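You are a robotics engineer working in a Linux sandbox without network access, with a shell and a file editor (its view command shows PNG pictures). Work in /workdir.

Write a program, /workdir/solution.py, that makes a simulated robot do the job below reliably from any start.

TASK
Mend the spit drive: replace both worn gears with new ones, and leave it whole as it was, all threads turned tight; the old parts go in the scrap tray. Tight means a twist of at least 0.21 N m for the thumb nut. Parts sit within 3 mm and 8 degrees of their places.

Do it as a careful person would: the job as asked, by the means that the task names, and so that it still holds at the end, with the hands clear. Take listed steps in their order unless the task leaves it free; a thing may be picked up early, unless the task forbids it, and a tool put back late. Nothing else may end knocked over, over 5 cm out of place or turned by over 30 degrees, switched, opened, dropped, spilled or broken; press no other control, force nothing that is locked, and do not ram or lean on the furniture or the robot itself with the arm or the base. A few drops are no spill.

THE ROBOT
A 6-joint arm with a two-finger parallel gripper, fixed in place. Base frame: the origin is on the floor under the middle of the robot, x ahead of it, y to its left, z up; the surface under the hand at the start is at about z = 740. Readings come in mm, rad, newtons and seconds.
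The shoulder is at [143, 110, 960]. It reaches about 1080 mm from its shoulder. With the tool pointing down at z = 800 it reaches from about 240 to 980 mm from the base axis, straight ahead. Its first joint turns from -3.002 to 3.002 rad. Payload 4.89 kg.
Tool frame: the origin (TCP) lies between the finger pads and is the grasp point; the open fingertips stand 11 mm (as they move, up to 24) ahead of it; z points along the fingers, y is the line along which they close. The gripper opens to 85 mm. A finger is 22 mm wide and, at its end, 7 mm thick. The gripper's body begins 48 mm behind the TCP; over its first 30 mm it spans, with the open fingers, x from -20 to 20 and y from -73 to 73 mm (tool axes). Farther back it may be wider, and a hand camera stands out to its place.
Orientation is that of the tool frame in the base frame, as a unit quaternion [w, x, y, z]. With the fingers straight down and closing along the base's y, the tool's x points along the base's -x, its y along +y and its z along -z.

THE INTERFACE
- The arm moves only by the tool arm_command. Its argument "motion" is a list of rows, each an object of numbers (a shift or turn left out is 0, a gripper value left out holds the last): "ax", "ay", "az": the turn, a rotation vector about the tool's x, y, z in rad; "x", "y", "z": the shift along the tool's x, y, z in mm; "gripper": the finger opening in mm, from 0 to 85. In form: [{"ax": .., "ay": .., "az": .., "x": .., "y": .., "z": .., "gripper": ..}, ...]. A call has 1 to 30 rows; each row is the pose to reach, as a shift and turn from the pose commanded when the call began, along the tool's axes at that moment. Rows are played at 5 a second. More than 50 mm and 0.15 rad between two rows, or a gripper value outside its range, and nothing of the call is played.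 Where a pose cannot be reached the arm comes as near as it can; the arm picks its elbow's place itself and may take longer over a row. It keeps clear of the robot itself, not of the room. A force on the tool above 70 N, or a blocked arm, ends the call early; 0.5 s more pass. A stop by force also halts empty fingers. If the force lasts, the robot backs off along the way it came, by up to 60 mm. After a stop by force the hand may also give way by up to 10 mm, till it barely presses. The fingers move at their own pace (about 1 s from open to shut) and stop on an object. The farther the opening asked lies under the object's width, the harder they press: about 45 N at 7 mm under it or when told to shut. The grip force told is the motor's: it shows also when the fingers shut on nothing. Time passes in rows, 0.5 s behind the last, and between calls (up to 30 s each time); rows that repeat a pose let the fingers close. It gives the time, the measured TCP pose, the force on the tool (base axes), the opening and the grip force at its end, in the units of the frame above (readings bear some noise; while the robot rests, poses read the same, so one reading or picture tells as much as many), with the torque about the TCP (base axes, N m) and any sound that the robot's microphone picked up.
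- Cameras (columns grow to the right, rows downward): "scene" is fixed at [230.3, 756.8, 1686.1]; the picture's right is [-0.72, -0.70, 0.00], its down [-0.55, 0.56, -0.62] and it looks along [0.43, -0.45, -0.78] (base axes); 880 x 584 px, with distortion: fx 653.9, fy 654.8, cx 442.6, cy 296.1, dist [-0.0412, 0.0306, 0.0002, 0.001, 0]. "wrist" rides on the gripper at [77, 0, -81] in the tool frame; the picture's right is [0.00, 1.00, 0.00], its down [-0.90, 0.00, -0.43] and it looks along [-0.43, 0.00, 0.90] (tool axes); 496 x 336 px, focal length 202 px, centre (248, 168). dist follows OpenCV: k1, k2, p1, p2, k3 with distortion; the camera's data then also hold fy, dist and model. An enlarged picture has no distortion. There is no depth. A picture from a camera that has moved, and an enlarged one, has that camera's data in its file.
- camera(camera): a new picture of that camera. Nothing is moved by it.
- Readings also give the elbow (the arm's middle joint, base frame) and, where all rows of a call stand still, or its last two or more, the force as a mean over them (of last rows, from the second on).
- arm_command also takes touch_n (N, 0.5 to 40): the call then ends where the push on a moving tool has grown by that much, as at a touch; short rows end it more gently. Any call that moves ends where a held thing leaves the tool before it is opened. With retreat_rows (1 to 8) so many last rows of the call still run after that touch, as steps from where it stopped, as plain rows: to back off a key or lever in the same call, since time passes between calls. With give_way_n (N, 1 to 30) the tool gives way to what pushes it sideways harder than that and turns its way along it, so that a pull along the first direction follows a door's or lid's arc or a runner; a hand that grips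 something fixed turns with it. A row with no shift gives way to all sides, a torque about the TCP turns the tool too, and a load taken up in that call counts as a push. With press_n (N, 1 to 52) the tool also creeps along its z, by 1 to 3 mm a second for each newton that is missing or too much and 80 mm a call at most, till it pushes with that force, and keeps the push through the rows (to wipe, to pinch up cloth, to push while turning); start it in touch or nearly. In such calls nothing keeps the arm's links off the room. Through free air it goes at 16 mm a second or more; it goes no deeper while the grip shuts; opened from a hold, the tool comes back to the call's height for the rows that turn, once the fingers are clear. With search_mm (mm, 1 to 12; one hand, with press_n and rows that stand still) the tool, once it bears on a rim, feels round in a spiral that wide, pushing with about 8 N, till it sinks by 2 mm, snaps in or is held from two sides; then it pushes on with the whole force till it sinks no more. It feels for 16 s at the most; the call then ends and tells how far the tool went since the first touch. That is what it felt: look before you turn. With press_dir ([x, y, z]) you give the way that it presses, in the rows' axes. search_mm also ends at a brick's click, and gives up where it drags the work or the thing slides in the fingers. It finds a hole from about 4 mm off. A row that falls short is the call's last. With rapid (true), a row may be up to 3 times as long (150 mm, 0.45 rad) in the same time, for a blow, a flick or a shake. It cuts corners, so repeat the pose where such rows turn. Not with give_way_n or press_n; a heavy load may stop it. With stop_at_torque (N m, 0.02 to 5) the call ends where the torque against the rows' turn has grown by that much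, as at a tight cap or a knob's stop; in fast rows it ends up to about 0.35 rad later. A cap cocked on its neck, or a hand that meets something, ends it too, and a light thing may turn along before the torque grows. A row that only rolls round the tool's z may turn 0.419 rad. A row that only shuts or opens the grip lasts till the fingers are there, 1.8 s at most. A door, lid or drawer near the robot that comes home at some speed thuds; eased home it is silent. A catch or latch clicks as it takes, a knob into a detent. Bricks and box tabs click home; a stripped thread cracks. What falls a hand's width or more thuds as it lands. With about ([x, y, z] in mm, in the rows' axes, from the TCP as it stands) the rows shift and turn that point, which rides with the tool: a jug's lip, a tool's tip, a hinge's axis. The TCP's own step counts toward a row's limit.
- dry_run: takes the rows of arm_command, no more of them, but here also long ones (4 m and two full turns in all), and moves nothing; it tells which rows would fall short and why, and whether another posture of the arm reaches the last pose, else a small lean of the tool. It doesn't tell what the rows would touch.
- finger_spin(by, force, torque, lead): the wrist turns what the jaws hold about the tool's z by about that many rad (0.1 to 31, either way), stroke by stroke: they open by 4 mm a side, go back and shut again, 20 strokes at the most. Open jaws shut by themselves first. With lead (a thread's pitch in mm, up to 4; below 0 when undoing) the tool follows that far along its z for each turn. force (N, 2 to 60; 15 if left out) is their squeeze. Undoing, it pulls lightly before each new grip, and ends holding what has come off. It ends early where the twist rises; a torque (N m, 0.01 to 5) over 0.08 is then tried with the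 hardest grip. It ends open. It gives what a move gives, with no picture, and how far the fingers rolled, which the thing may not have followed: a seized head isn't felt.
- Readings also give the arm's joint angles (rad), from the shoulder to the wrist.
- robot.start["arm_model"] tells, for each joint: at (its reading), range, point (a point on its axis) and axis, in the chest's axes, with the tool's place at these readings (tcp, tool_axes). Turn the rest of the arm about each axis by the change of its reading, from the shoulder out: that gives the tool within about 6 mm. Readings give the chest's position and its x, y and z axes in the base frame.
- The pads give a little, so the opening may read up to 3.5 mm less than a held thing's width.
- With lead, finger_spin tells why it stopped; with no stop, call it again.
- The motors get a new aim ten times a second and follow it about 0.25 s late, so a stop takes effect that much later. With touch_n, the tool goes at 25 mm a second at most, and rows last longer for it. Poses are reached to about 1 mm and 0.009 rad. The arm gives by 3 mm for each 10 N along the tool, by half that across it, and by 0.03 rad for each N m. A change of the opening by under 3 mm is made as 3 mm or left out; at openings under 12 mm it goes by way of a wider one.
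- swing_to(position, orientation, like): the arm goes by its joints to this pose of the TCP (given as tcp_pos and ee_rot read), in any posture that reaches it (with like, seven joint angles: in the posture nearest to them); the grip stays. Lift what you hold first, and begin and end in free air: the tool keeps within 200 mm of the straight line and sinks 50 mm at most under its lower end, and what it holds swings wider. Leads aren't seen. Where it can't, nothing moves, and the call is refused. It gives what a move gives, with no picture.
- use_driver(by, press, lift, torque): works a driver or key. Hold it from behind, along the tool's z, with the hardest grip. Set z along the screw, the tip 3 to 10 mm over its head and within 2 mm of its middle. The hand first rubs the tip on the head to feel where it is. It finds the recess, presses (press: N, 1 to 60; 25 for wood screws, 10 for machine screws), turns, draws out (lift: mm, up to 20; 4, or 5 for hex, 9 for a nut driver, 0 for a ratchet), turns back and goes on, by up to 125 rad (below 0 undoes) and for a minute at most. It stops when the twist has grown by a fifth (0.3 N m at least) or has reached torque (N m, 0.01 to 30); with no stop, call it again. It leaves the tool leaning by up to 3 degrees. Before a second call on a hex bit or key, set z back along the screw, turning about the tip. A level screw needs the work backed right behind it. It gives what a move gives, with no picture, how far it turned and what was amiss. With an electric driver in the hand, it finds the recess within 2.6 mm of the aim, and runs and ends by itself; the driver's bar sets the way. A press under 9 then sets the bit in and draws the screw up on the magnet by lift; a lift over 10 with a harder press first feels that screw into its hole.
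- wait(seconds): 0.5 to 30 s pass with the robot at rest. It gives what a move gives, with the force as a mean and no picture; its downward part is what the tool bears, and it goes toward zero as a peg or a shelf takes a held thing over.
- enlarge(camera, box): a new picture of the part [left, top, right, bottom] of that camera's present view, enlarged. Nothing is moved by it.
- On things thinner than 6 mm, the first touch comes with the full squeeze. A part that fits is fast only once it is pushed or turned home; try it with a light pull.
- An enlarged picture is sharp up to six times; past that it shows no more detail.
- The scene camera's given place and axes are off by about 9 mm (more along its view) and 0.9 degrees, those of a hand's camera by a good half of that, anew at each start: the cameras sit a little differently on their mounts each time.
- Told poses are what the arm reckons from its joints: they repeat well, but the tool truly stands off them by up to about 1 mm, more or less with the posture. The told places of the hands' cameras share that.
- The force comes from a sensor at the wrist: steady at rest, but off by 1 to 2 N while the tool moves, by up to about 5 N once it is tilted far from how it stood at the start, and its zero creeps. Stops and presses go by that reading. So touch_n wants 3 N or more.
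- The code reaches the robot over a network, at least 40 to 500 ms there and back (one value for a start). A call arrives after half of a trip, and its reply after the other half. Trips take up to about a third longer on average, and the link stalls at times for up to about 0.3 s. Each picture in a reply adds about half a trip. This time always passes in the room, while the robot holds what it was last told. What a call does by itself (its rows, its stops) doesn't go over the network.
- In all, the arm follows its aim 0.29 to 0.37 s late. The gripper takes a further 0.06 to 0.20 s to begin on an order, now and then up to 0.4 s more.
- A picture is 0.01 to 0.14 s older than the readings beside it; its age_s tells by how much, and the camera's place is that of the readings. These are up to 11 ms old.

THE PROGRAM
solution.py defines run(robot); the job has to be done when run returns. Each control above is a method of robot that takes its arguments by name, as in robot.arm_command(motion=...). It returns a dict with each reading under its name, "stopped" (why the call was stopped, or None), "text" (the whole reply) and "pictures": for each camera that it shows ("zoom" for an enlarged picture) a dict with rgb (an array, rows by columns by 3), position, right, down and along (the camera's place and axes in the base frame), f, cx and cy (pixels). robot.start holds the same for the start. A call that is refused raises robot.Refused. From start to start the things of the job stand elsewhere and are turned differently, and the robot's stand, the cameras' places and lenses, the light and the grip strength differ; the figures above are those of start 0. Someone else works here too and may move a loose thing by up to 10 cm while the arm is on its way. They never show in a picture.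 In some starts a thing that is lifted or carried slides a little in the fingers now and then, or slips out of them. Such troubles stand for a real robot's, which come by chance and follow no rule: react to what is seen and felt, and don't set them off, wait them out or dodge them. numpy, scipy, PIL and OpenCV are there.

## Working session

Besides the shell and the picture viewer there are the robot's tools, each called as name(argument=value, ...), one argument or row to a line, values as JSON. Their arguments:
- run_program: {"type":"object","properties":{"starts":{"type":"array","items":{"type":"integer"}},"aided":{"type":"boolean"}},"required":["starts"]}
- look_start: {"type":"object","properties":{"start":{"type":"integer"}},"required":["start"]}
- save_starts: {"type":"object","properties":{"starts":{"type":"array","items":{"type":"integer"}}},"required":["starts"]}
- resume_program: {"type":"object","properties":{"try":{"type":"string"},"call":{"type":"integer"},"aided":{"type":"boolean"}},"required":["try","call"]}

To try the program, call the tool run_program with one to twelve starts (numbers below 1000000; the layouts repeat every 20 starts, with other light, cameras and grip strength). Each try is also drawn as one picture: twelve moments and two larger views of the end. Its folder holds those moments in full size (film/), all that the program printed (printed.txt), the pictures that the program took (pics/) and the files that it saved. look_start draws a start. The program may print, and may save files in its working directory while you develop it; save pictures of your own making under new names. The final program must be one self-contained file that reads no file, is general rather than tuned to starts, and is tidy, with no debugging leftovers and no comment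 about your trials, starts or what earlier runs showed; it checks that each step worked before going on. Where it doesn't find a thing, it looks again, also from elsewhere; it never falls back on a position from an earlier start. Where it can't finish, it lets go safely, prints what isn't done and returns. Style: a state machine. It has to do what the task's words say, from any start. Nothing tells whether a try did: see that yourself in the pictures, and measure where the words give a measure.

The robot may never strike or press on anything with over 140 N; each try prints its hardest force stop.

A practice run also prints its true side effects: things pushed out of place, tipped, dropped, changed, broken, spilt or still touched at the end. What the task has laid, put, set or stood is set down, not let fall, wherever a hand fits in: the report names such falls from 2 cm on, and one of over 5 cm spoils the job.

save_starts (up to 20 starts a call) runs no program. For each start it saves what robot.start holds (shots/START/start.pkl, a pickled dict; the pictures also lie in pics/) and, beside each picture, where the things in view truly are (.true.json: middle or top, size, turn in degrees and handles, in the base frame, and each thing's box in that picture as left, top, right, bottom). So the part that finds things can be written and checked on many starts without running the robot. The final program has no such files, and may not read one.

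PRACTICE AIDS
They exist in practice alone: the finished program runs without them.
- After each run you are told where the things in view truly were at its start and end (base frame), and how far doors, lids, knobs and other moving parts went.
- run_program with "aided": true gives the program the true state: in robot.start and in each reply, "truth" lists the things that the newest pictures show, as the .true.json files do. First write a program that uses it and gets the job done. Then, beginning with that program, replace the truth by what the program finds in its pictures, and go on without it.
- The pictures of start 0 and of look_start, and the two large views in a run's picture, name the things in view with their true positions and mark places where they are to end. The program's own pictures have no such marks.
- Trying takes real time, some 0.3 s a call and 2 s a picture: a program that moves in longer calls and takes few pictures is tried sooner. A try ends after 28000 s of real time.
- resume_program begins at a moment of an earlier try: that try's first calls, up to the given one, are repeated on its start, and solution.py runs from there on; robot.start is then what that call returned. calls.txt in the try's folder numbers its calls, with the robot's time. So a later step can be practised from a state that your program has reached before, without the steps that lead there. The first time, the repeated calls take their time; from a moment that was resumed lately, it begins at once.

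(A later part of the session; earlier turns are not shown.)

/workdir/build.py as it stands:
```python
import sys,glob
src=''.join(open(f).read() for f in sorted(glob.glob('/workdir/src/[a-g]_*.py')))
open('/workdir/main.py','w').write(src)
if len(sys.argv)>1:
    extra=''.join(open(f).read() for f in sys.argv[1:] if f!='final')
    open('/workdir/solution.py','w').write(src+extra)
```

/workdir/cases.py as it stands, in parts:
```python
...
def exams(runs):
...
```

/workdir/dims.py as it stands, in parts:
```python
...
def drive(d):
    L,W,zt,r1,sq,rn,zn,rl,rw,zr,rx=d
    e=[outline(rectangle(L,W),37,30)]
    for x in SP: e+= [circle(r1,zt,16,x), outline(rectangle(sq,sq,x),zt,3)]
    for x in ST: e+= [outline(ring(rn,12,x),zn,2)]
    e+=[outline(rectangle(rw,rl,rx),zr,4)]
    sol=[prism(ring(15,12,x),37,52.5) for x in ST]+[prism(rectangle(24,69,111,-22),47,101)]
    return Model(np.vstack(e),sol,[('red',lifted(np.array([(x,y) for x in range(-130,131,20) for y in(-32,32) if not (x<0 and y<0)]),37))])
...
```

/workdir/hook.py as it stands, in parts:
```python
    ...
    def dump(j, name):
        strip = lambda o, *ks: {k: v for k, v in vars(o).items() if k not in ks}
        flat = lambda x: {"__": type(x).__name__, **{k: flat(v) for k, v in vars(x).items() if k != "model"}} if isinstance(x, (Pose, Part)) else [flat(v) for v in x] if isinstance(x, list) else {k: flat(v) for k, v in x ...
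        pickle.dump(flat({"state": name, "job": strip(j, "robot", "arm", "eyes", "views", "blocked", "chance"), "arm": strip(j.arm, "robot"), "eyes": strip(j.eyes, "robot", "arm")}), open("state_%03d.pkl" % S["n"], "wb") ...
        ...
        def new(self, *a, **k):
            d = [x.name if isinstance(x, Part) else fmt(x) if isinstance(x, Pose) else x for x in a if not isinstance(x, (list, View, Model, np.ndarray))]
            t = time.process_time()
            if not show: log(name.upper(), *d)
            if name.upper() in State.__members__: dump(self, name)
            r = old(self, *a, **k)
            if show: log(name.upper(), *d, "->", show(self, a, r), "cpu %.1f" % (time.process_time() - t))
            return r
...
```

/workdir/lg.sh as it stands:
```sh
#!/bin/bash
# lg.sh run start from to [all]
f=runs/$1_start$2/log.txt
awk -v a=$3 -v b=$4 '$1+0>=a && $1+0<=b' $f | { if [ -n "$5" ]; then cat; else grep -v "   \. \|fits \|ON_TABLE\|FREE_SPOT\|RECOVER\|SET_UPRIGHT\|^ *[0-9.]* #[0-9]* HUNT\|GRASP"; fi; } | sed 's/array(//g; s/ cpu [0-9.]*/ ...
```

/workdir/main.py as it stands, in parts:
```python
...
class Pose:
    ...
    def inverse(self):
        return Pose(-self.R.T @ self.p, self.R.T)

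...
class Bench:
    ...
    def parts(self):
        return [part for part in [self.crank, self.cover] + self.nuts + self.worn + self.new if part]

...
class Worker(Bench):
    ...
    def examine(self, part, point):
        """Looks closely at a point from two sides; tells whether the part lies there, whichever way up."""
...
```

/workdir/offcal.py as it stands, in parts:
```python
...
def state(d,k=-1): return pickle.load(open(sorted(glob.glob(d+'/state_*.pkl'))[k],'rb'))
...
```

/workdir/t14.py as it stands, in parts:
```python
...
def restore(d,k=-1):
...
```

run_program(
  starts=[40,41,42,43,45,46,48,49,50,51,54,55],
  aided=true,
)

```text
start 40: the program ran to its end; ended at 559 s after 230 calls; force stops 0; side effects: none; picture: runs/023_start40/film.png
truly, at the start (base frame, mm): spit gear middle [735.0, 405.0, 770.0], turned -90.0 degrees; spit gear middle [735.0, 321.0, 770.0], turned -90.0 degrees; spit gear middle [735.0, 237.0, 770.0], turned -90.0 degrees; idler gear middle [731.0, 739.0, 752.0], turned 133.0 degrees; idler gear middle [639.0, 560.0, 752.0], turned 139.0 degrees; crank gear middle [734.0, 195.0, 773.0], turned -75.0 degrees; drive cover middle [735.0, 300.0, 787.0], turned -90.0 degrees; thumb nut middle [735.0, 454.0, 785.0], turned -90.0 degrees; thumb nut middle [735.0, 146.0, 785.0], turned -90.0 degrees; hand crank middle [711.0, 189.0, 814.0], turned -75.0 degrees; scrap tray top [700.0, -5.0, 744.0], turned -90.0 degrees
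truly, at the end (base frame, mm): spit gear middle [735.0, 405.0, 770.0], turned -90.0 degrees; spit gear middle [735.0, 321.0, 770.0], turned -90.0 degrees; spit gear middle [735.0, 237.0, 770.0], turned -90.0 degrees; idler gear middle [731.0, 739.0, 752.0], turned 133.0 degrees; idler gear middle [639.0, 560.0, 752.0], turned 139.0 degrees; crank gear middle [735.0, 195.0, 773.0], turned -78.0 degrees; drive cover middle [605.0, 300.0, 753.0], turned -90.0 degrees; thumb nut middle [545.0, 520.0, 748.0], turned -112.0 degrees; thumb nut middle [584.0, 0.0, 748.0], turned -112.0 degrees; hand crank middle [557.0, 72.0, 762.0], turned -75.0 degrees; worn gear middle [735.0, 363.0, 760.0], turned -75.0 degrees; worn gear middle [718.0, 207.0, 772.0], turned 7.0 degrees; scrap tray top [700.0, -5.0, 744.0], turned -90.0 degrees; leaflet middle [908.0, 183.0, 873.0], turned -92.0 degrees; scrap tray middle [700.0, -5.0, 755.0], turned -90.0 degrees
331 Setback while trying to put the worn gears in the tray: injected slip of the worn gear
359 Setback while trying to put the worn gears in the tray: the fingers met something on their way to the worn gear
391 Setback while trying to put the worn gears in the tray: the fingers met something on their way to the worn gear
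424 Setback while trying to put the worn gears in the tray: the fingers met something on their way to the worn gear
456 Setback while trying to put the worn gears in the tray: the fingers met something on their way to the worn gear
488 Setback while trying to put the worn gears in the tray: the fingers met something on their way to the worn gear
519 Setback while trying to put the worn gears in the tray: the fingers met something on their way to the worn gear
551 Setback while trying to put the worn gears in the tray: the fingers met something on their way to the worn gear
559 Not done: could not put the worn gears in the tray. Not in its final place: crank, cover, thumb nut, thumb nut, worn gear, worn gear, new gear, new gear.

start 41: the program ran to its end; ended at 867 s after 372 calls; force stops 0; side effects: spit worn1 was dropped, not set down; picture: runs/023_start41/film.png
truly, at the start (base frame, mm): spit gear middle [735.0, 355.0, 770.0], turned -90.0 degrees; spit gear middle [735.0, 271.0, 770.0], turned -90.0 degrees; spit gear middle [735.0, 187.0, 770.0], turned -90.0 degrees; idler gear middle [578.0, 437.0, 752.0], turned 6.0 degrees; idler gear middle [876.0, 427.0, 752.0], turned -129.0 degrees; crank gear middle [734.0, 145.0, 773.0], turned -75.0 degrees; drive cover middle [735.0, 250.0, 787.0], turned -90.0 degrees; thumb nut middle [735.0, 404.0, 785.0], turned -90.0 degrees; thumb nut middle [735.0, 96.0, 785.0], turned -90.0 degrees; hand crank middle [711.0, 139.0, 814.0], turned -75.0 degrees; scrap tray top [700.0, -55.0, 744.0], turned -90.0 degrees
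truly, at the end (base frame, mm): spit gear middle [735.0, 355.0, 770.0], turned -90.0 degrees; spit gear middle [735.0, 271.0, 770.0], turned -90.0 degrees; spit gear middle [735.0, 187.0, 770.0], turned -89.0 degrees; crank gear middle [734.0, 145.0, 773.0], turned -80.0 degrees; drive cover middle [736.0, 250.0, 787.0], turned -90.0 degrees; thumb nut middle [735.0, 404.0, 785.0], turned -109.0 degrees; thumb nut middle [735.0, 96.0, 785.0], turned -140.0 degrees; hand crank middle [711.0, 139.0, 814.0], turned -77.0 degrees; worn gear middle [721.0, -100.0, 756.0], turned -69.0 degrees; worn gear middle [688.0, -48.0, 756.0], turned -30.0 degrees; scrap tray top [701.0, -60.0, 744.0], turned -91.0 degrees; scrap tray middle [701.0, -60.0, 755.0], turned -91.0 degrees; leaflet middle [928.0, 124.0, 873.0], turned -97.0 degrees
332 Setback while trying to put the worn gears in the tray: injected slip of the worn gear
404 Setback while trying to put the worn gears in the tray: injected slip of the worn gear
433 Setback while trying to fit the new gears: the new gear is not in the fingers
866 The spit drive is mended.

start 42: the program ran to its end; ended at 968 s after 395 calls; force stops 0; side effects: none; picture: runs/023_start42/film.png
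truly, at the start (base frame, mm): spit gear middle [685.0, 405.0, 770.0], turned -90.0 degrees; spit gear middle [685.0, 321.0, 770.0], turned -90.0 degrees; spit gear middle [685.0, 237.0, 770.0], turned -90.0 degrees; idler gear middle [776.0, 354.0, 752.0], turned 48.0 degrees; idler gear middle [597.0, 601.0, 752.0], turned -34.0 degrees; crank gear middle [684.0, 195.0, 773.0], turned -75.0 degrees; drive cover middle [685.0, 300.0, 787.0], turned -90.0 degrees; thumb nut middle [685.0, 454.0, 785.0], turned -90.0 degrees; thumb nut middle [685.0, 146.0, 785.0], turned -90.0 degrees; hand crank middle [661.0, 189.0, 814.0], turned -75.0 degrees; scrap tray top [635.0, 65.0, 744.0], turned 140.0 degrees; scrap tray middle [635.0, 65.0, 755.0], turned 140.0 degrees
truly, at the end (base frame, mm): spit gear middle [685.0, 405.0, 770.0], turned -91.0 degrees; spit gear middle [685.0, 321.0, 770.0], turned -90.0 degrees; spit gear middle [685.0, 237.0, 770.0], turned -90.0 degrees; crank gear middle [685.0, 195.0, 773.0], turned -78.0 degrees; drive cover middle [685.0, 300.0, 787.0], turned -90.0 degrees; thumb nut middle [685.0, 454.0, 785.0], turned -157.0 degrees; thumb nut middle [685.0, 146.0, 785.0], turned -172.0 degrees; hand crank middle [662.0, 189.0, 814.0], turned -76.0 degrees; worn gear middle [616.0, 81.0, 756.0], turned -67.0 degrees; worn gear middle [656.0, 48.0, 756.0], turned -68.0 degrees; scrap tray top [635.0, 65.0, 744.0], turned 140.0 degrees; scrap tray middle [635.0, 65.0, 755.0], turned 140.0 degrees
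419 Setback while trying to fit the new gears: injected slip of the new gear
505 Setback while trying to fit the new gears: injected slip of the new gear
968 The spit drive is mended.

start 43: the program ran to its end; ended at 841 s after 356 calls; force stops 0; side effects: spit worn1 was dropped, not set down; picture: runs/023_start43/film.png
truly, at the start (base frame, mm): spit gear middle [635.0, 605.0, 770.0], turned -90.0 degrees; spit gear middle [635.0, 521.0, 770.0], turned -90.0 degrees; spit gear middle [635.0, 437.0, 770.0], turned -90.0 degrees; idler gear middle [656.0, 742.0, 752.0], turned -132.0 degrees; idler gear middle [464.0, 554.0, 752.0], turned -135.0 degrees; crank gear middle [634.0, 395.0, 773.0], turned -75.0 degrees; drive cover middle [635.0, 500.0, 787.0], turned -90.0 degrees; thumb nut middle [635.0, 654.0, 785.0], turned -90.0 degrees; thumb nut middle [635.0, 346.0, 785.0], turned -90.0 degrees; hand crank middle [611.0, 389.0, 814.0], turned -75.0 degrees; scrap tray top [584.0, 269.0, 744.0], turned -20.0 degrees; scrap tray middle [584.0, 269.0, 755.0], turned -20.0 degrees
truly, at the end (base frame, mm): spit gear middle [635.0, 605.0, 770.0], turned -90.0 degrees; spit gear middle [635.0, 521.0, 771.0], turned -90.0 degrees; spit gear middle [635.0, 437.0, 770.0], turned -88.0 degrees; crank gear middle [635.0, 395.0, 773.0], turned -78.0 degrees; drive cover middle [636.0, 500.0, 787.0], turned -90.0 degrees; thumb nut middle [635.0, 654.0, 785.0], turned -159.0 degrees; thumb nut middle [635.0, 346.0, 785.0], turned -141.0 degrees; hand crank middle [612.0, 388.0, 814.0], turned -75.0 degrees; worn gear middle [629.0, 276.0, 756.0], turned -41.0 degrees; worn gear middle [580.0, 246.0, 756.0], turned -112.0 degrees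; scrap tray top [586.0, 267.0, 744.0], turned -17.0 degrees; scrap tray middle [586.0, 267.0, 755.0], turned -17.0 degrees
321 Setback while trying to put the worn gears in the tray: injected slip of the worn gear
356 Setback while trying to fit the new gears: injected slip of the new gear
399 Setback while trying to put the worn gears in the tray: injected slip of the worn gear
841 The spit drive is mended.

start 45: the program ran to its end; ended at 865 s after 373 calls; force stops 0; side effects: none; picture: runs/023_start45/film.png
truly, at the start (base frame, mm): spit gear middle [685.0, 355.0, 770.0], turned -90.0 degrees; spit gear middle [685.0, 271.0, 770.0], turned -90.0 degrees; spit gear middle [685.0, 187.0, 770.0], turned -90.0 degrees; idler gear middle [740.0, 449.0, 752.0], turned 102.0 degrees; idler gear middle [762.0, 298.0, 752.0], turned -170.0 degrees; crank gear middle [684.0, 145.0, 773.0], turned -75.0 degrees; drive cover middle [685.0, 250.0, 787.0], turned -90.0 degrees; thumb nut middle [685.0, 404.0, 785.0], turned -90.0 degrees; thumb nut middle [685.0, 96.0, 785.0], turned -90.0 degrees; hand crank middle [661.0, 139.0, 814.0], turned -75.0 degrees; scrap tray top [650.0, -55.0, 744.0], turned -90.0 degrees; scrap tray middle [650.0, -55.0, 755.0], turned -90.0 degrees; leaflet middle [936.0, 140.0, 873.0], turned -79.0 degrees
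truly, at the end (base frame, mm): spit gear middle [685.0, 355.0, 770.0], turned -90.0 degrees; spit gear middle [685.0, 271.0, 770.0], turned -90.0 degrees; spit gear middle [685.0, 187.0, 770.0], turned -89.0 degrees; crank gear middle [685.0, 145.0, 773.0], turned -78.0 degrees; drive cover middle [686.0, 251.0, 787.0], turned -90.0 degrees; thumb nut middle [685.0, 404.0, 785.0], turned -158.0 degrees; thumb nut middle [685.0, 96.0, 785.0], turned -151.0 degrees; hand crank middle [662.0, 138.0, 814.0], turned -73.0 degrees; worn gear middle [650.0, -28.0, 756.0], turned -68.0 degrees; worn gear middle [649.0, -83.0, 756.0], turned -78.0 degrees; scrap tray top [650.0, -55.0, 744.0], turned -90.0 degrees; scrap tray middle [650.0, -55.0, 755.0], turned -90.0 degrees
305 Setback while trying to put the worn gears in the tray: injected slip of the worn gear
338 Setback while trying to put the worn gears in the tray: injected slip of the worn gear
399 Setback while trying to fit the new gears: injected slip of the new gear
864 The spit drive is mended.

start 46: the program ran to its end; ended at 584 s after 247 calls; force stops 0; side effects: none; picture: runs/023_start46/film.png
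truly, at the start (base frame, mm): spit gear middle [877.0, -163.0, 770.0], turned -135.0 degrees; spit gear middle [817.0, -222.0, 770.0], turned -135.0 degrees; spit gear middle [758.0, -281.0, 770.0], turned -135.0 degrees; idler gear middle [804.0, -51.0, 752.0], turned 32.0 degrees; idler gear middle [913.0, 40.0, 752.0], turned -109.0 degrees; crank gear middle [728.0, -311.0, 773.0], turned -120.0 degrees; drive cover middle [803.0, -237.0, 787.0], turned -135.0 degrees; thumb nut middle [911.0, -128.0, 785.0], turned -135.0 degrees; thumb nut middle [694.0, -346.0, 785.0], turned -135.0 degrees; hand crank middle [707.0, -299.0, 814.0], turned -120.0 degrees; scrap tray top [562.0, -428.0, 744.0], turned -135.0 degrees
truly, at the end (base frame, mm): spit gear middle [877.0, -163.0, 770.0], turned -135.0 degrees; spit gear middle [817.0, -222.0, 770.0], turned -135.0 degrees; spit gear middle [758.0, -281.0, 770.0], turned -135.0 degrees; idler gear middle [804.0, -51.0, 752.0], turned 32.0 degrees; idler gear middle [913.0, 40.0, 752.0], turned -109.0 degrees; crank gear middle [728.0, -311.0, 773.0], turned -123.0 degrees; drive cover middle [598.0, -201.0, 753.0], turned -135.0 degrees; thumb nut middle [810.0, 39.0, 748.0], turned -155.0 degrees; thumb nut middle [499.0, -159.0, 748.0], turned -157.0 degrees; hand crank middle [431.0, -357.0, 762.0], turned -120.0 degrees; worn gear middle [847.0, -192.0, 760.0], turned -120.0 degrees; worn gear middle [630.0, -316.0, 754.0], turned -130.0 degrees; scrap tray top [562.0, -428.0, 744.0], turned -135.0 degrees; leaflet middle [1014.0, -283.0, 873.0], turned -128.0 degrees; scrap tray middle [562.0, -428.0, 755.0], turned -135.0 degrees
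313 Setback while trying to put the worn gears in the tray: injected slip of the worn gear
339 Setback while trying to put the worn gears in the tray: the fingers met something on their way to the worn gear
368 Setback while trying to put the worn gears in the tray: the fingers met something on their way to the worn gear
396 Setback while trying to put the worn gears in the tray: the fingers met something on their way to the worn gear
424 Setback while trying to put the worn gears in the tray: the fingers met something on their way to the worn gear
523 Setback while trying to put the worn gears in the tray: the worn gear is nowhere to be seen
549 Setback while trying to put the worn gears in the tray: the fingers met something on their way to the worn gear
577 Setback while trying to put the worn gears in the tray: the fingers met something on their way to the worn gear
584 Not done: could not put the worn gears in the tray. Not in its final place: crank, cover, thumb nut, thumb nut, worn gear, worn gear, new gear, new gear.

start 48: the program ran to its end; ended at 593 s after 241 calls; force stops 0; side effects: none; picture: runs/023_start48/film.png
truly, at the start (base frame, mm): spit gear middle [685.0, 305.0, 770.0], turned -90.0 degrees; spit gear middle [685.0, 221.0, 770.0], turned -90.0 degrees; spit gear middle [685.0, 137.0, 770.0], turned -90.0 degrees; idler gear middle [678.0, 472.0, 752.0], turned -128.0 degrees; idler gear middle [529.0, 456.0, 752.0], turned -25.0 degrees; crank gear middle [684.0, 95.0, 773.0], turned -75.0 degrees; drive cover middle [685.0, 200.0, 787.0], turned -90.0 degrees; thumb nut middle [685.0, 354.0, 785.0], turned -90.0 degrees; thumb nut middle [685.0, 46.0, 785.0], turned -90.0 degrees; hand crank middle [661.0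, 89.0, 814.0], turned -75.0 degrees; scrap tray top [650.0, -105.0, 744.0], turned -90.0 degrees; leaflet middle [921.0, 260.0, 873.0], turned -93.0 degrees; scrap tray middle [650.0, -105.0, 755.0], turned -90.0 degrees
truly, at the end (base frame, mm): spit gear middle [685.0, 305.0, 770.0], turned -90.0 degrees; spit gear middle [685.0, 221.0, 770.0], turned -90.0 degrees; spit gear middle [685.0, 137.0, 770.0], turned -90.0 degrees; idler gear middle [678.0, 472.0, 752.0], turned -128.0 degrees; idler gear middle [529.0, 456.0, 752.0], turned -25.0 degrees; crank gear middle [685.0, 95.0, 773.0], turned -77.0 degrees; drive cover middle [555.0, 200.0, 753.0], turned -90.0 degrees; thumb nut middle [594.0, 520.0, 748.0], turned -114.0 degrees; thumb nut middle [535.0, -100.0, 748.0], turned -113.0 degrees; hand crank middle [508.0, -26.0, 762.0], turned -75.0 degrees; worn gear middle [685.0, 263.0, 760.0], turned -75.0 degrees; worn gear middle [663.0, 111.0, 772.0], turned -21.0 degrees; scrap tray top [650.0, -105.0, 744.0], turned -90.0 degrees; scrap tray middle [650.0, -105.0, 755.0], turned -90.0 degrees
324 Setback while trying to put the worn gears in the tray: injected slip of the worn gear
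351 Setback while trying to put the worn gears in the tray: the fingers met something on their way to the worn gear
380 Setback while trying to put the worn gears in the tray: the fingers met something on their way to the worn gear
480 Setback while trying to put the worn gears in the tray: the fingers met something on their way to the worn gear
508 Setback while trying to put the worn gears in the tray: the fingers met something on their way to the worn gear
537 Setback while trying to put the worn gears in the tray: the fingers met something on their way to the worn gear
566 Setback while trying to put the worn gears in the tray: the fingers met something on their way to the worn gear
582 Setback while trying to put the worn gears in the tray: row 9 steps farther than a row can; nothing moved
593 Not done: could not put the worn gears in the tray. Not in its final place: crank, cover, thumb nut, thumb nut, worn gear, worn gear, new gear, new gear.

start 49: the program ran to its end; ended at 599 s after 274 calls; force stops 0; side effects: none; picture: runs/023_start49/film.png
truly, at the start (base frame, mm): spit gear middle [685.0, 455.0, 770.0], turned -90.0 degrees; spit gear middle [685.0, 371.0, 770.0], turned -90.0 degrees; spit gear middle [685.0, 287.0, 770.0], turned -90.0 degrees; idler gear middle [606.0, 564.0, 752.0], turned -27.0 degrees; idler gear middle [432.0, 356.0, 752.0], turned 3.0 degrees; crank gear middle [684.0, 245.0, 773.0], turned -75.0 degrees; drive cover middle [685.0, 350.0, 787.0], turned -90.0 degrees; thumb nut middle [685.0, 504.0, 785.0], turned -90.0 degrees; thumb nut middle [685.0, 196.0, 785.0], turned -90.0 degrees; hand crank middle [661.0, 239.0, 814.0], turned -75.0 degrees; scrap tray top [650.0, 45.0, 744.0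], turned -90.0 degrees; scrap tray middle [650.0, 45.0, 755.0], turned -90.0 degrees
truly, at the end (base frame, mm): spit gear middle [685.0, 455.0, 770.0], turned -90.0 degrees; spit gear middle [685.0, 371.0, 770.0], turned -90.0 degrees; spit gear middle [685.0, 287.0, 770.0], turned -90.0 degrees; idler gear middle [606.0, 564.0, 752.0], turned -27.0 degrees; idler gear middle [432.0, 356.0, 752.0], turned 3.0 degrees; crank gear middle [685.0, 245.0, 773.0], turned -77.0 degrees; drive cover middle [495.0, 290.0, 753.0], turned -115.0 degrees; thumb nut middle [515.0, 530.0, 748.0], turned -113.0 degrees; thumb nut middle [534.0, 9.0, 748.0], turned -112.0 degrees; hand crank middle [508.0, 82.0, 762.0], turned -75.0 degrees; worn gear middle [685.0, 413.0, 760.0], turned -75.0 degrees; worn gear middle [667.0, 254.0, 775.0], turned 14.0 degrees; scrap tray top [650.0, 45.0, 744.0], turned -90.0 degrees; scrap tray middle [650.0, 45.0, 755.0], turned -90.0 degrees
310 Setback while trying to put the worn gears in the tray: injected slip of the worn gear
337 Setback while trying to put the worn gears in the tray: the fingers met something on their way to the worn gear
367 Setback while trying to put the worn gears in the tray: the fingers met something on their way to the worn gear
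396 Setback while trying to put the worn gears in the tray: the fingers met something on their way to the worn gear
426 Setback while trying to put the worn gears in the tray: the fingers met something on their way to the worn gear
535 Setback while trying to put the worn gears in the tray: the fingers met something on their way to the worn gear
562 Setback while trying to put the worn gears in the tray: the fingers met something on their way to the worn gear
592 Setback while trying to put the worn gears in the tray: the fingers met something on their way to the worn gear
599 Not done: could not put the worn gears in the tray. Not in its final place: crank, cover, thumb nut, thumb nut, worn gear, worn gear, new gear, new gear.

start 50: the program ran to its end; ended at 702 s after 284 calls; force stops 0; side effects: none; picture: runs/023_start50/film.png
truly, at the start (base frame, mm): spit gear middle [685.0, 455.0, 770.0], turned -90.0 degrees; spit gear middle [685.0, 371.0, 770.0], turned -90.0 degrees; spit gear middle [685.0, 287.0, 770.0], turned -90.0 degrees; idler gear middle [554.0, 465.0, 752.0], turned 109.0 degrees; idler gear middle [613.0, 607.0, 752.0], turned 157.0 degrees; crank gear middle [684.0, 245.0, 773.0], turned -75.0 degrees; drive cover middle [685.0, 350.0, 787.0], turned -90.0 degrees; thumb nut middle [685.0, 504.0, 785.0], turned -90.0 degrees; thumb nut middle [685.0, 196.0, 785.0], turned -90.0 degrees; hand crank middle [661.0, 239.0, 814.0], turned -75.0 degrees; scrap tray top [650.0, 45.0, 744.0], turned -90.0 degrees; scrap tray middle [650.0, 45.0, 755.0], turned -90.0 degrees
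truly, at the end (base frame, mm): spit gear middle [685.0, 455.0, 770.0], turned -90.0 degrees; spit gear middle [685.0, 371.0, 770.0], turned -90.0 degrees; spit gear middle [685.0, 287.0, 770.0], turned -90.0 degrees; idler gear middle [554.0, 465.0, 752.0], turned 109.0 degrees; idler gear middle [613.0, 607.0, 752.0], turned 157.0 degrees; crank gear middle [685.0, 245.0, 773.0], turned -79.0 degrees; drive cover middle [516.0, 109.0, 753.0], turned -90.0 degrees; thumb nut middle [516.0, 550.0, 748.0], turned -113.0 degrees; thumb nut middle [594.0, 330.0, 748.0], turned -113.0 degrees; hand crank middle [507.0, 363.0, 762.0], turned -7.0 degrees; worn gear middle [685.0, 413.0, 760.0], turned -75.0 degrees; worn gear middle [668.0, 258.0, 774.0], turned -5.0 degrees; scrap tray top [650.0, 45.0, 744.0], turned -90.0 degrees; scrap tray middle [650.0, 45.0, 755.0], turned -90.0 degrees
79 Setback while trying to pull the crank: the held part slipped out
362 Setback while trying to put the worn gears in the tray: injected slip of the worn gear
390 Setback while trying to put the worn gears in the tray: the fingers met something on their way to the worn gear
422 Setback while trying to put the worn gears in the tray: the fingers met something on their way to the worn gear
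454 Setback while trying to put the worn gears in the tray: the fingers met something on their way to the worn gear
487 Setback while trying to put the worn gears in the tray: the fingers met something on their way to the worn gear
519 Setback while trying to put the worn gears in the tray: the fingers met something on their way to the worn gear
663 Setback while trying to put the worn gears in the tray: the worn gear is nowhere to be seen
694 Setback while trying to put the worn gears in the tray: the fingers met something on their way to the worn gear
702 Not done: could not put the worn gears in the tray. Not in its final place: crank, cover, thumb nut, thumb nut, worn gear, worn gear, new gear, new gear.

start 51: the program ran to its end; ended at 872 s after 339 calls; force stops 0; side effects: none; picture: runs/023_start51/film.png
truly, at the start (base frame, mm): spit gear middle [635.0, 405.0, 770.0], turned -90.0 degrees; spit gear middle [635.0, 321.0, 770.0], turned -90.0 degrees; spit gear middle [635.0, 237.0, 770.0], turned -90.0 degrees; idler gear middle [506.0, 199.0, 752.0], turned 72.0 degrees; idler gear middle [623.0, 579.0, 752.0], turned -57.0 degrees; crank gear middle [634.0, 195.0, 773.0], turned -75.0 degrees; drive cover middle [635.0, 300.0, 787.0], turned -90.0 degrees; thumb nut middle [635.0, 454.0, 785.0], turned -90.0 degrees; thumb nut middle [635.0, 146.0, 785.0], turned -90.0 degrees; hand crank middle [611.0, 189.0, 814.0], turned -75.0 degrees; scrap tray top [589.0, 66.0, 744.0], turned 155.0 degrees; scrap tray middle [589.0, 66.0, 755.0], turned 155.0 degrees; leaflet middle [855.0, 275.0, 873.0], turned -102.0 degrees
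truly, at the end (base frame, mm): spit gear middle [635.0, 405.0, 770.0], turned -90.0 degrees; spit gear middle [635.0, 321.0, 770.0], turned -90.0 degrees; spit gear middle [635.0, 237.0, 770.0], turned -90.0 degrees; idler gear middle [506.0, 199.0, 752.0], turned 72.0 degrees; idler gear middle [623.0, 579.0, 752.0], turned -57.0 degrees; crank gear middle [635.0, 195.0, 773.0], turned -78.0 degrees; drive cover middle [505.0, 460.0, 753.0], turned -90.0 degrees; thumb nut middle [405.0, 460.0, 748.0], turned -112.0 degrees; thumb nut middle [566.0, -39.0, 748.0], turned -113.0 degrees; hand crank middle [438.0, 113.0, 762.0], turned -75.0 degrees; worn gear middle [635.0, 363.0, 760.0], turned -75.0 degrees; worn gear middle [616.0, 219.0, 771.0], turned 161.0 degrees; scrap tray top [589.0, 66.0, 744.0], turned 155.0 degrees; scrap tray middle [589.0, 66.0, 755.0], turned 155.0 degrees; leaflet middle [855.0, 275.0, 873.0], turned -102.0 degrees
325 Setback while trying to put the worn gears in the tray: injected slip of the worn gear
351 Setback while trying to put the worn gears in the tray: the fingers met something on their way to the worn gear
498 Setback while trying to put the worn gears in the tray: the worn gear is nowhere to be seen
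524 Setback while trying to put the worn gears in the tray: the fingers met something on their way to the worn gear
656 Setback while trying to put the worn gears in the tray: the worn gear is nowhere to be seen
803 Setback while trying to put the worn gears in the tray: the worn gear is nowhere to be seen
832 Setback while trying to put the worn gears in the tray: the fingers met something on their way to the worn gear
864 Setback while trying to put the worn gears in the tray: the fingers met something on their way to the worn gear
872 Not done: could not put the worn gears in the tray. Not in its final place: crank, cover, thumb nut, thumb nut, worn gear, worn gear, new gear, new gear.

start 54: the program ran to its end; ended at 534 s after 225 calls; force stops 0; side effects: spit worn1 was dropped, not set down; picture: runs/023_start54/film.png
truly, at the start (base frame, mm): spit gear middle [635.0, 355.0, 770.0], turned -90.0 degrees; spit gear middle [635.0, 271.0, 770.0], turned -90.0 degrees; spit gear middle [635.0, 187.0, 770.0], turned -90.0 degrees; idler gear middle [749.0, 436.0, 752.0], turned -68.0 degrees; idler gear middle [561.0, 682.0, 752.0], turned 21.0 degrees; crank gear middle [634.0, 145.0, 773.0], turned -75.0 degrees; drive cover middle [635.0, 250.0, 787.0], turned -90.0 degrees; thumb nut middle [635.0, 404.0, 785.0], turned -90.0 degrees; thumb nut middle [635.0, 96.0, 785.0], turned -90.0 degrees; hand crank middle [611.0, 139.0, 814.0], turned -75.0 degrees; scrap tray top [600.0, -55.0, 744.0], turned -90.0 degrees
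truly, at the end (base frame, mm): spit gear middle [635.0, 355.0, 770.0], turned -90.0 degrees; spit gear middle [635.0, 271.0, 770.0], turned -90.0 degrees; spit gear middle [635.0, 187.0, 770.0], turned -90.0 degrees; idler gear middle [749.0, 436.0, 752.0], turned -68.0 degrees; idler gear middle [561.0, 682.0, 752.0], turned 21.0 degrees; crank gear middle [635.0, 145.0, 773.0], turned -77.0 degrees; drive cover middle [505.0, 250.0, 753.0], turned -90.0 degrees; thumb nut middle [565.0, 470.0, 748.0], turned -113.0 degrees; thumb nut middle [484.0, -51.0, 748.0], turned -113.0 degrees; hand crank middle [458.0, 22.0, 762.0], turned -75.0 degrees; worn gear middle [635.0, 313.0, 760.0], turned -75.0 degrees; worn gear middle [563.0, 87.0, 754.0], turned -108.0 degrees; scrap tray top [600.0, -55.0, 744.0], turned -90.0 degrees; scrap tray middle [600.0, -55.0, 755.0], turned -90.0 degrees
340 Setback while trying to put the worn gears in the tray: injected slip of the worn gear
365 Setback while trying to put the worn gears in the tray: the fingers met something on their way to the worn gear
393 Setback while trying to put the worn gears in the tray: the fingers met something on their way to the worn gear
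419 Setback while trying to put the worn gears in the tray: the fingers met something on their way to the worn gear
446 Setback while trying to put the worn gears in the tray: the fingers met something on their way to the worn gear
474 Setback while trying to put the worn gears in the tray: the fingers met something on their way to the worn gear
501 Setback while trying to put the worn gears in the tray: the fingers met something on their way to the worn gear
528 Setback while trying to put the worn gears in the tray: the fingers met something on their way to the worn gear
534 Not done: could not put the worn gears in the tray. Not in its final place: crank, cover, thumb nut, thumb nut, worn gear, worn gear, new gear, new gear.

start 55: the program ran to its end; ended at 359 s after 151 calls; force stops 0; side effects: none; picture: runs/023_start55/film.png
truly, at the start (base frame, mm): spit gear middle [635.0, 355.0, 770.0], turned -90.0 degrees; spit gear middle [635.0, 271.0, 770.0], turned -90.0 degrees; spit gear middle [635.0, 187.0, 770.0], turned -90.0 degrees; idler gear middle [724.0, 570.0, 752.0], turned -176.0 degrees; idler gear middle [488.0, 365.0, 752.0], turned -109.0 degrees; crank gear middle [634.0, 145.0, 773.0], turned -75.0 degrees; drive cover middle [635.0, 250.0, 787.0], turned -90.0 degrees; thumb nut middle [635.0, 404.0, 785.0], turned -90.0 degrees; thumb nut middle [635.0, 96.0, 785.0], turned -90.0 degrees; hand crank middle [611.0, 139.0, 814.0], turned -75.0 degrees; scrap tray top [600.0, -55.0, 744.0], turned -90.0 degrees; scrap tray middle [600.0, -55.0, 755.0], turned -90.0 degrees
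truly, at the end (base frame, mm): spit gear middle [635.0, 355.0, 770.0], turned -90.0 degrees; spit gear middle [635.0, 271.0, 770.0], turned -90.0 degrees; spit gear middle [635.0, 187.0, 770.0], turned -90.0 degrees; idler gear middle [488.0, 365.0, 752.0], turned -109.0 degrees; crank gear middle [635.0, 145.0, 773.0], turned -78.0 degrees; drive cover middle [466.0, 110.0, 753.0], turned -90.0 degrees; thumb nut middle [486.0, -110.0, 748.0], turned -112.0 degrees; hand crank middle [378.0, 322.0, 762.0], turned -75.0 degrees; worn gear middle [635.0, 313.0, 760.0], turned -75.0 degrees; worn gear middle [619.0, 106.0, 764.0], turned 126.0 degrees; scrap tray top [600.0, -55.0, 744.0], turned -90.0 degrees; scrap tray middle [600.0, -55.0, 755.0], turned -90.0 degrees; leaflet middle [860.0, 309.0, 873.0], turned -82.0 degrees
315 Setback while trying to put the worn gears in the tray: injected slip of the worn gear
341 Setback while trying to put the worn gears in the tray: the fingers met something on their way to the worn gear
344 Setback while trying to put the worn gears in the tray: row 1 steps farther than a row can; nothing moved
347 Setback while trying to put the worn gears in the tray: row 1 steps farther than a row can; nothing moved
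350 Setback while trying to put the worn gears in the tray: row 1 steps farther than a row can; nothing moved
352 Setback while trying to put the worn gears in the tray: row 1 steps farther than a row can; nothing moved
354 Setback while trying to put the worn gears in the tray: row 1 steps farther than a row can; nothing moved
357 Setback while trying to put the worn gears in the tray: row 1 steps farther than a row can; nothing moved
359 Could not stand back: row 1 steps farther than a row can; nothing moved
359 Not done: could not put the worn gears in the tray. Not in its final place: crank, cover, thumb nut, thumb nut, worn gear, worn gear, new gear, new gear.
```

```bash
cd /workdir; W=230 ./lg.sh 023 55 310 346 all | grep -v "fits\|enlar" ; echo; W=230 ./lg.sh 023 48 570 586 all
```

```text
 310.2 #113 . arm_co 14 {'touch_n': 20} [ 20.5 -0.6 111.4] y82.7 t0.2 F [-0.3, -1.3, -0.6] Mz -0.02 w 14.8 
 312.2 #114 . arm_co 6 [105.8 -10.5 123.1] y84.6 t0.5 F [-0.3, 0.0, -0.9] Mz -0.02 w 14.8 
 312.2 #114 DROP worn gear [105.9 -10.7 85.6] y17.3 t0.0
 313.5 #115 . arm_co 1 [105.7 -10.6 123.1] y84.6 t0.2 F [0.4, 0.7, -0.2] Mz -0.01 w 24.2 
 314.9 #116 . arm_co 1 [105.7 -10.6 123.1] y84.6 t0.2 F [0.4, 0.9, -0.2] Mz -0.01 w 0.0 
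 314.9 #116 PRINT put the worn gears in the tray: injected slip of the worn gear
 314.9 #116 RECOVER
 316.4 #117 . arm_co 1 [105.7 -10.6 123.1] y84.6 t0.2 F [0.3, 0.9, -0.3] Mz -0.02 w 30.0 
 317.6 #118 . arm_co 2 [105.7 -10.7 130. ] y84.6 t0.2 F [-0.5, -0.2, -1.1] Mz -0.01 w 30.0 
 317.6 #118 HUNT worn gear
 319.6 #119 . arm_co 3 [105.8 -10.8 185. ] y90.0 t0.5 F [-0.1, -0.8, -0.4] Mz -0.01 w 85.0 
 319.6 #120 ON_TABLE 3 0.55 [105.9 -10.7 0. ] y90.0 t0.0 400 -> []
 319.6 #120 SPOTS worn gear -> [[141.4, -13.1, 18.6])]
 322.6 #121 . arm_co 7 [141.2 -13.4 120.5] y127.8 t0.1 F [-0.1, 0.5, 0.0] Mz 0.02 w 85.0 
 322.6 #122 guesses [(0.78, 107), (0.56, 73), (0.39, 75), (0.34, 111), (0.25, 93), (0.24, 75)]
 328.4 #123 . arm_co 12 [141.3 -13.3 120.4] y52.2 t0.2 F [-0.3, -0.2, 0.7] Mz 0.02 w 85.0 
 328.4 #124 anyhow fit 0.60 shown 0.40 [132.8 -14.9 27.8] y-48.1 t107.3
 328.4 #124 EXAMINE worn gear -> at [141.4 -13.1 18.6] True [132.8 -14.9 27.8] y-48.1 t107.3 | true [143.4 -16.7 -2.3] y-144.0 t0.0 tilt 108
 328.4 #124 SET_UPRIGHT worn gear
 328.4 #127 PLAN_RESCUE worn gear -> [169.9 -25.9 29.3] y14.4 t55.6 w 15.4 euler [-75.6 -42.1 40.5] room -5.8
 337.9 #128 . arm_co 11 [199.1 -48.8 54.8] y14.4 t55.6 F [-2.8, 1.4, 4.3] Mz -0.21 w 24.6 
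 337.9 #128 GRASP worn gear [169.9 -25.9 29.3] y-165.6 t124.4 15.4
 339.7 #129 . arm_co 5 [188.7 -40.6 45.3] y14.4 t55.3 F [-13.4, -7.1, 10.9] Mz -0.08 w 25.0 
 340.8 #130 . arm_co 12 {'touch_n': 6} [188.5 -40.7 45.1] y14.3 t55.2 F [-6.0, 0.3, 4.6] Mz -0.13 w 24.6 ['stopped in row 2: the force on the tool changed by as much as was asked; the commanded pose now lies on the ro']
 340.8 #130 PRINT put the worn gears in the tray: the fingers met something on their way to the worn gear
 340.8 #130 RECOVER
 341.9 #131 . arm_co 1 [188. -39.3 45. ] y14.4 t55.8 F [-3.7, 1.3, 3.9] Mz -0.29 w 34.3 
 344.0 #132 . arm_co 7 [188.7 -40.3 129.8] y14.4 t55.7 F [-3.2, 1.5, 2.9] Mz -0.26 w 34.3 
 344.0 #132 HUNT worn gear
 344.0 #132 PRINT put the worn gears in the tray: row 1 steps farther than a row can; nothing moved
 344.0 #132 RECOVER
 345.5 #133 . arm_co 1 [188.8 -40.3 129.8] y14.3 t55.8 F [-3.3, 1.5, 3.0] Mz -0.28 w 44.5 

 573.0 #227 . arm_co 13 [ 79.1 -17.8 184.1] y90.0 t0.1 F [0.1, 0.3, -0.1] Mz 0.0 w 85.3 
 573.0 #228 ON_TABLE 3 0.55 [ 79.2 -17.8 0. ] y90.1 t0.0 400 -> []
 573.0 #228 SPOTS worn gear -> [[ 87.3, -20.8, 27.2]), [227. , -47.2, 29.7]), [ 278.6, -137.1, 21.2])]
 576.2 #229 . arm_co 7 [ 87.6 -21.4 120.3] y127.9 t0.3 F [0.6, 0.6, 0.3] Mz 0.0 w 85.3 
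 576.2 #230 guesses [(0.57, 121), (0.44, 108), (0.29, 94), (0.27, 83), (0.22, 82), (0.24, 72)]
 581.9 #231 . arm_co 12 [ 87.5 -21.5 120.5] y52.0 t0.1 F [0.5, 0.5, 0.4] Mz 0.0 w 85.3 
 581.9 #232 anyhow fit 0.67 shown 0.48 [ 79.2 -18. 38. ] y-12.9 t121.3
 581.9 #232 EXAMINE worn gear -> at [ 87.3 -20.8 27.2] True [ 79.2 -18. 38. ] y-12.9 t121.3 | true [ 89.1 -21.6 6.9] y69.1 t0.0 tilt 121
 581.9 #232 SET_UPRIGHT worn gear
 581.9 #237 PLAN_RESCUE worn gear -> [104.3 -43.3 35.8] y-16.6 t55.6 w 15.4 euler [-106.6 -38.8 43.5] room -1.4
 581.9 #237 PRINT put the worn gears in the tray: row 9 steps farther than a row can; nothing moved
 581.9 #237 RECOVER
```

```bash
cd /workdir; for s in 40 46 48 49 50 51 54; do echo == $s; grep -A400 "DROP" runs/023_start$s/log.txt | grep "DROP\|EXAMINE.*True\|PLAN_RESCUE\|touch_n" | head -7 | sed 's/array(//g; s/ cpu [0-9.]*//; s/  */ /g; s/worn gear//; s/{.touch_n.: 6}//' | cut -c1-170; done
```

```text
== 40
 327.8 #114 DROP  [77.4 -7. 81.8] y16.5 t0.0
 344.7 #124 EXAMINE  -> at [ 88.1 -12.1 27.2] True [ 82.4 -17.8 38.1] y-37.9 t117.8 | true [ 93. -16.6 8.4] y97.0 t0.0 tilt 118
 344.7 #128 PLAN_RESCUE  -> [114.2 -29.1 41.1] y-176.6 t45.3 w 15.4 euler [-266.6 27.8 -37.3] room -6.5
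 359.4 #131 . arm_co 11  [123.6 -43.2 57.2] y-176.5 t45.0 F [-1.1, 1.0, -0.6] Mz -0.06 w 24.4 ['stopped in row 2: the force on the tool changed by as much as was asked; t
 376.1 #139 EXAMINE  -> at [ 90. -11.1 46.4] True [ 82.3 -17.9 37.9] y-38.0 t117.8 | true [ 93. -16.6 8.4] y97.0 t0.0 tilt 118
 376.1 #144 PLAN_RESCUE  -> [114. -29.1 41. ] y-176.6 t45.4 w 15.4 euler [-266.6 27.8 -37.4] room -6.6
 391.4 #147 . arm_co 11  [123. -43.3 57.1] y-176.3 t45.4 F [-1.9, 1.0, -0.8] Mz -0.06 w 24.4 ['stopped in row 3: the force on the tool changed by as much as was asked; th
== 46
 310.3 #114 DROP  [161.7 -18. 93.4] y18.8 t0.0
 325.6 #124 EXAMINE  -> at [181.8 -70. 10. ] True [186.9 -68.9 21.7] y-139.8 t130.7 | true [177.9 -65.8 -12.6] y5.1 t0.0 tilt 131
 325.6 #128 PLAN_RESCUE  -> [156.7 -59.8 24.4] y163.4 t30.7 w 15.4 euler [ 73.4 -30.7 0.1] room -2.2
 339.4 #131 . arm_co 13  [140.9 -49.7 57.8] y162.5 t30.2 F [-0.3, -0.3, 0.6] Mz 0.01 w 35.6 ['stopped in row 3: the force on the tool changed by as much as was asked; the
 354.3 #139 EXAMINE  -> at [182.3 -67.3 10. ] True [187. -68.9 21.7] y-174.4 t130.7 | true [177.9 -65.8 -12.6] y5.1 t0.0 tilt 131
 354.3 #142 PLAN_RESCUE  -> [156.8 -59.9 24.4] y163.2 t30.7 w 15.4 euler [ 73.2 -30.7 -0. ] room -2.2
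 367.5 #145 . arm_co 14  [141.7 -49.5 59. ] y162.2 t30.2 F [-1.2, 2.0, 3.2] Mz 0.07 w 25.2 ['stopped in row 3: the force on the tool changed by as much as was asked; the 
== 48
 321.4 #114 DROP  [77.3 -7.1 81.8] y16.5 t0.0
 338.0 #124 EXAMINE  -> at [ 84.7 -20.9 27.4] True [ 79.2 -17.6 37.6] y-13.1 t121.3 | true [ 89.1 -21.6 6.9] y69.1 t0.0 tilt 121
 338.0 #127 PLAN_RESCUE  -> [ 99.2 -40.3 38.7] y155.4 t48.4 w 15.4 euler [ 65.4 31.3 -39. ] room -1.4
 351.4 #130 . arm_co 11  [100.7 -53.4 50. ] y155.6 t48.4 F [0.7, -1.7, -4.6] Mz 0.27 w 24.4 ['stopped in row 4: the force on the tool changed by as much as was asked; the
 367.2 #138 EXAMINE  -> at [ 87. -19.9 27.2] True [ 79.2 -17.7 37.7] y-12.8 t121.3 | true [ 89.1 -21.6 6.9] y69.1 t0.0 tilt 121
 367.2 #140 PLAN_RESCUE  -> [ 99.2 -40.4 38.8] y155.4 t48.2 w 15.4 euler [ 65.4 31.3 -38.8] room -1.5
 380.2 #143 . arm_co 11  [101.4 -53.3 50.1] y155.2 t48.0 F [0.5, -1.5, -4.7] Mz 0.26 w 24.8 ['stopped in row 4: the force on the tool changed by as much as was asked; the
== 49
 307.8 #114 DROP  [77.4 -6.9 81.8] y16.5 t0.0
 322.4 #124 EXAMINE  -> at [ 95.1 -18. 27.3] True [ 85. -18.3 38.4] y-13.1 t104.2 | true [ 97.1 -16.6 7.9] y101.0 t0.0 tilt 104
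 322.4 #131 PLAN_RESCUE  -> [114.8 -32.4 45.7] y-175.6 t50.9 w 15.4 euler [-265.6 14.2 -49.4] room -4.1
 336.8 #134 . arm_co 12  [119.7 -49.6 59.9] y-175.6 t51.0 F [0.9, -0.6, 1.2] Mz 0.14 w 24.5 ['stopped in row 3: the force on the tool changed by as much as was asked; the
 352.3 #142 EXAMINE  -> at [ 95.7 -16.6 27.1] True [ 85. -18. 38.3] y-65.9 t104.4 | true [ 97.1 -16.6 7.9] y101.0 t0.0 tilt 104
 352.3 #152 PLAN_RESCUE  -> [114.8 -32.3 45.4] y-175.7 t51.1 w 15.4 euler [-265.7 14.4 -49.6] room -4.3
 366.9 #155 . arm_co 12  [119.8 -49.8 60. ] y-175.5 t51.0 F [0.4, -0.2, 0.9] Mz 0.08 w 24.5 ['stopped in row 3: the force on the tool changed by as much as was asked; the
== 50
 358.8 #123 DROP  [77.4 -7.1 81.8] y16.5 t0.0
 375.4 #133 EXAMINE  -> at [ 87.7 -17.5 27.2] True [ 81.1 -16.6 39.1] y-21.2 t116.8 | true [ 91.8 -16.1 8.2] y85.1 t0.0 tilt 117
 375.4 #136 PLAN_RESCUE  -> [109.9 -34.4 38.5] y179.6 t59.0 w 15.4 euler [ 89.6 26.8 -54.7] room -4.2
 389.9 #139 . arm_co 11  [115.1 -51.1 48.7] y179.4 t58.7 F [-1.9, -0.2, -0.9] Mz -0.04 w 24.5 ['stopped in row 3: the force on the tool changed by as much as was asked; t
 406.4 #147 EXAMINE  -> at [ 90. -12.9 26.9] True [ 81. -16.5 38.9] y-21.7 t116.9 | true [ 91.8 -16.1 8.2] y85.1 t0.0 tilt 117
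 406.4 #152 PLAN_RESCUE  -> [109.8 -34.3 38.2] y179.8 t59.3 w 15.4 euler [ 89.8 26.9 -55.1] room -4.9
 421.5 #155 . arm_co 12  [115.4 -51. 48.5] y180.0 t59.5 F [-2.4, 0.2, -0.1] Mz -0.07 w 24.8 ['stopped in row 3: the force on the tool changed by as much as was asked; the
== 51
 322.4 #114 DROP  [ 91.8 -16.1 86.9] y17.5 t0.0
 338.3 #124 EXAMINE  -> at [ 86.3 -19.6 27.2] True [ 89.2 -16.9 38.7] y-108.9 t134.7 | true [ 81.3 -18.8 2.5] y-109.0 t0.0 tilt 135
 338.3 #129 PLAN_RESCUE  -> [ 63.9 -35.9 37. ] y21.8 t43.7 w 15.4 euler [-68.2 35.9 26.8] room -4.0
 351.0 #132 . arm_co 12  [ 57.5 -47.5 50.6] y22.0 t43.6 F [-1.9, 0.3, 2.0] Mz 0.02 w 24.4 ['stopped in row 4: the force on the tool changed by as much as was asked; the c
 511.7 #194 EXAMINE  -> at [ 91.1 -28.6 41.6] True [ 89. -16.8 38.7] y-109.0 t134.8 | true [ 81.3 -18.8 2.5] y-109.0 t0.0 tilt 135
 511.7 #197 PLAN_RESCUE  -> [ 63.7 -35.9 37. ] y22.2 t43.4 w 15.4 euler [-67.8 36. 26.2] room -4.0
 523.8 #200 . arm_co 12  [ 57.9 -47.4 50.5] y22.2 t43.4 F [-1.4, 0.4, 2.1] Mz 0.01 w 25.2 ['stopped in row 3: the force on the tool changed by as much as was asked; the c
== 54
 337.5 #120 DROP  [161.8 -17.7 93.4] y18.8 t0.0
 353.3 #130 EXAMINE  -> at [158.3 -77.1 10. ] True [161.4 -80.4 21.8] y59.2 t131.5 | true [163.3 -71.3 -11.6] y-18.0 t0.0 tilt 132
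 353.3 #134 PLAN_RESCUE  -> [166. -49.2 24.2] y82.2 t31.5 w 15.4 euler [ -7.8 -31.5 0.7] room -2.6
 365.3 #137 . arm_co 14  [167.6 -29.2 55.8] y82.4 t31.1 F [3.9, -1.3, 6.2] Mz -0.12 w 25.3 ['stopped in row 2: the force on the tool changed by as much as was asked; the 
 380.8 #145 EXAMINE  -> at [165.6 -75. 10. ] True [161.5 -80.5 21.8] y59.2 t131.2 | true [163.3 -71.3 -11.6] y-18.0 t0.0 tilt 132
 380.8 #148 PLAN_RESCUE  -> [166. -49.3 24.2] y82.0 t31.3 w 15.4 euler [ -8. -31.2 0.5] room -2.5
 392.7 #151 . arm_co 13  [166.9 -29.7 56. ] y82.2 t30.5 F [0.8, -2.2, 4.7] Mz -0.15 w 24.8 ['stopped in row 3: the force on the tool changed by as much as was asked; the 
```

```bash
cd /workdir; python3 build.py; cat > t21.py <<'EOF'
# replay examine offline -> poses pickle
from t14 import *
def setup(c):
    d=c['dir']; ks=[int(p[-7:-4]) for p in sorted(glob.glob(d+'/state_*.pkl'))]
    ki=max(i for i,x in enumerate(ks) if x<=c['n']); b,k=restore(d,ki); S=state(d,ki)['job']
    if c['name']=='worn gear': part=next((p for p,x in zip(b.worn,S['worn']) if not x['done']),b.worn[0])
    elif c['name']=='new gear': part=next((p for p,x in zip(b.new,S['new']) if not x['done']),b.new[0])
    else: part=min([p for p in b.parts() if p.name==c['name']],key=lambda p:np.linalg.norm(b.drive.inverse()(p.pose.p)[:2]-c['true'][:2]))
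    return b,k,part
if __name__=='__main__':
    out=[]; seen=set()
    for c in exams(sys.argv[1:]):
        key=(c['dir'],tuple((c['true']/8).round()))
        if key in seen: continue
        seen.add(key)
        b,k,part=setup(c); part.lost=True
        vs=iter([W(p,85,*k) for p in c['pics']])
        b.look_from=lambda *a,**kw:None; b.eyes.wrist=lambda *a:next(vs)
        ok=b.examine(part,b.drive(c['pt']))
        L=b.drive.inverse()@part.pose
        print(c['dir'][-2:],c['n'],c['name'],c['got'],ok,c['true'],c['tilt'],'|',L(part.model.middle).round(1),round(L.tilt))
        if ok: out.append((c,L.p,L.R))
    pickle.dump(out,open('tumbled_%s.pkl'%sys.argv[1],'wb'))
EOF
python3 t21.py 023 2>&1 | grep -v level
```

```text
40 124 worn gear True True [ 93.  -16.6   8.4] 118 | [ 92.9 -17.1  32.5] 118
41 22 new gear True True [-177.3  141.4    0.7] 0 | [-177.2  141.1   12. ] 0
41 130 worn gear True True [ 92.8 -22.4   9.7] 67 | [ 92.9 -23.3  33.2] 67
41 150 worn gear True True [ 100.  -271.4    0.7] 0 | [  99.8 -271.8   12.1] 0
41 169 worn gear True False [292.8 -47.3   4.7] 0 | [-63.    0.1  20. ] 0
41 184 new gear True True [-130.4  196.4    0.7] 0 | [-129.5  196.5   12. ] 0
41 209 new gear True True [-300.2  -70.7    0.7] 0 | [-299.8  -70.8   12.1] 0
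42 173 new gear True True [-66.8 -20.8   1.8] 90 | [-67.6 -20.7  26. ] 90
42 195 new gear True True [-266.7  -94.1    0.8] 0 | [-267.3  -93.8   12.1] 0
42 237 new gear True True [-381.6 -221.3   -8.2] 90 | [-381.7 -221.4   19.9] 90
42 254 new gear True True [-338.6 -234.2    0.8] 0 | [-339.1 -234.2   12.1] 0
43 124 worn gear True False [251.9 -56.9   5.5] 0 | [-63.2  -0.1  20. ] 0
43 147 new gear True False [20.9  0.9  9.5] 0 | [ -54.7 -171.2   12. ] 0
43 167 worn gear True True [-61.1 -19.1   2.5] 33 | [-60.5 -20.5  27.3] 33
43 192 worn gear True True [ -61.  -109.1    1.5] 0 | [ -60.4 -110.3   12.1] 0
45 123 worn gear True True [20.9 -0.2  8.6] 0 | [21.2 -0.2 20.5] 0
45 177 new gear True True [  9.9  62.8 -12.4] 131 | [10.5 63.2 13.9] 131
45 194 new gear True True [-300.1 -202.2   -4.4] 90 | [-299.8 -201.9   20. ] 90
45 211 new gear True True [-298.1 -189.2    0.6] 0 | [-298.4 -188.7   12. ] 0
46 124 worn gear True True [177.9 -65.8 -12.6] 131 | [178.1 -66.4  13.8] 131
48 124 worn gear True True [ 89.1 -21.6   6.9] 121 | [ 88.5 -21.9  31.4] 121
49 124 worn gear True True [ 97.1 -16.6   7.9] 104 | [ 96.7 -17.5  35.5] 104
50 33 crank True True [ -13.  -177.2  -10.8] 16 | [ -12.6 -178.5   22.4] 16
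50 133 worn gear True True [ 91.8 -16.1   8.2] 117 | [ 92.  -16.7  33.8] 117
51 124 worn gear True True [ 81.3 -18.8   2.5] 135 | [ 80.9 -19.2  30.2] 135
54 22 new gear True True [-185.7  114.8    1.4] 0 | [-186.1  114.1   12. ] 0
54 130 worn gear True True [163.3 -71.3 -11.6] 132 | [162.9 -71.6  13.9] 131
55 124 worn gear True True [143.4 -16.7  -2.3] 108 | [144.4 -15.7  24.2] 107
```

```bash
cd /workdir; python3 - <<'EOF'
from cases import *
import cv2
ims=[];seen=set()
for c in exams(['023']):
    if c['dir'] in seen or c['tilt']<20 or 'gear' not in c['name']: continue
    seen.add(c['dir']); im=cv2.resize(pic(c['pics'][0])['rgb'],(372,252)).copy(); cv2.putText(im,'%s %d'%(c['dir'][-2:],c['tilt']),(4,20),0,0.7,(255,255,0),2); ims.append(im)
while len(ims)%4: ims.append(ims[0]*0)
cv2.imwrite('m.png',np.vstack([np.hstack(ims[i:i+4]) for i in range(0,len(ims),4)])[...,::-1])
EOF
```

```text
(no output)
```

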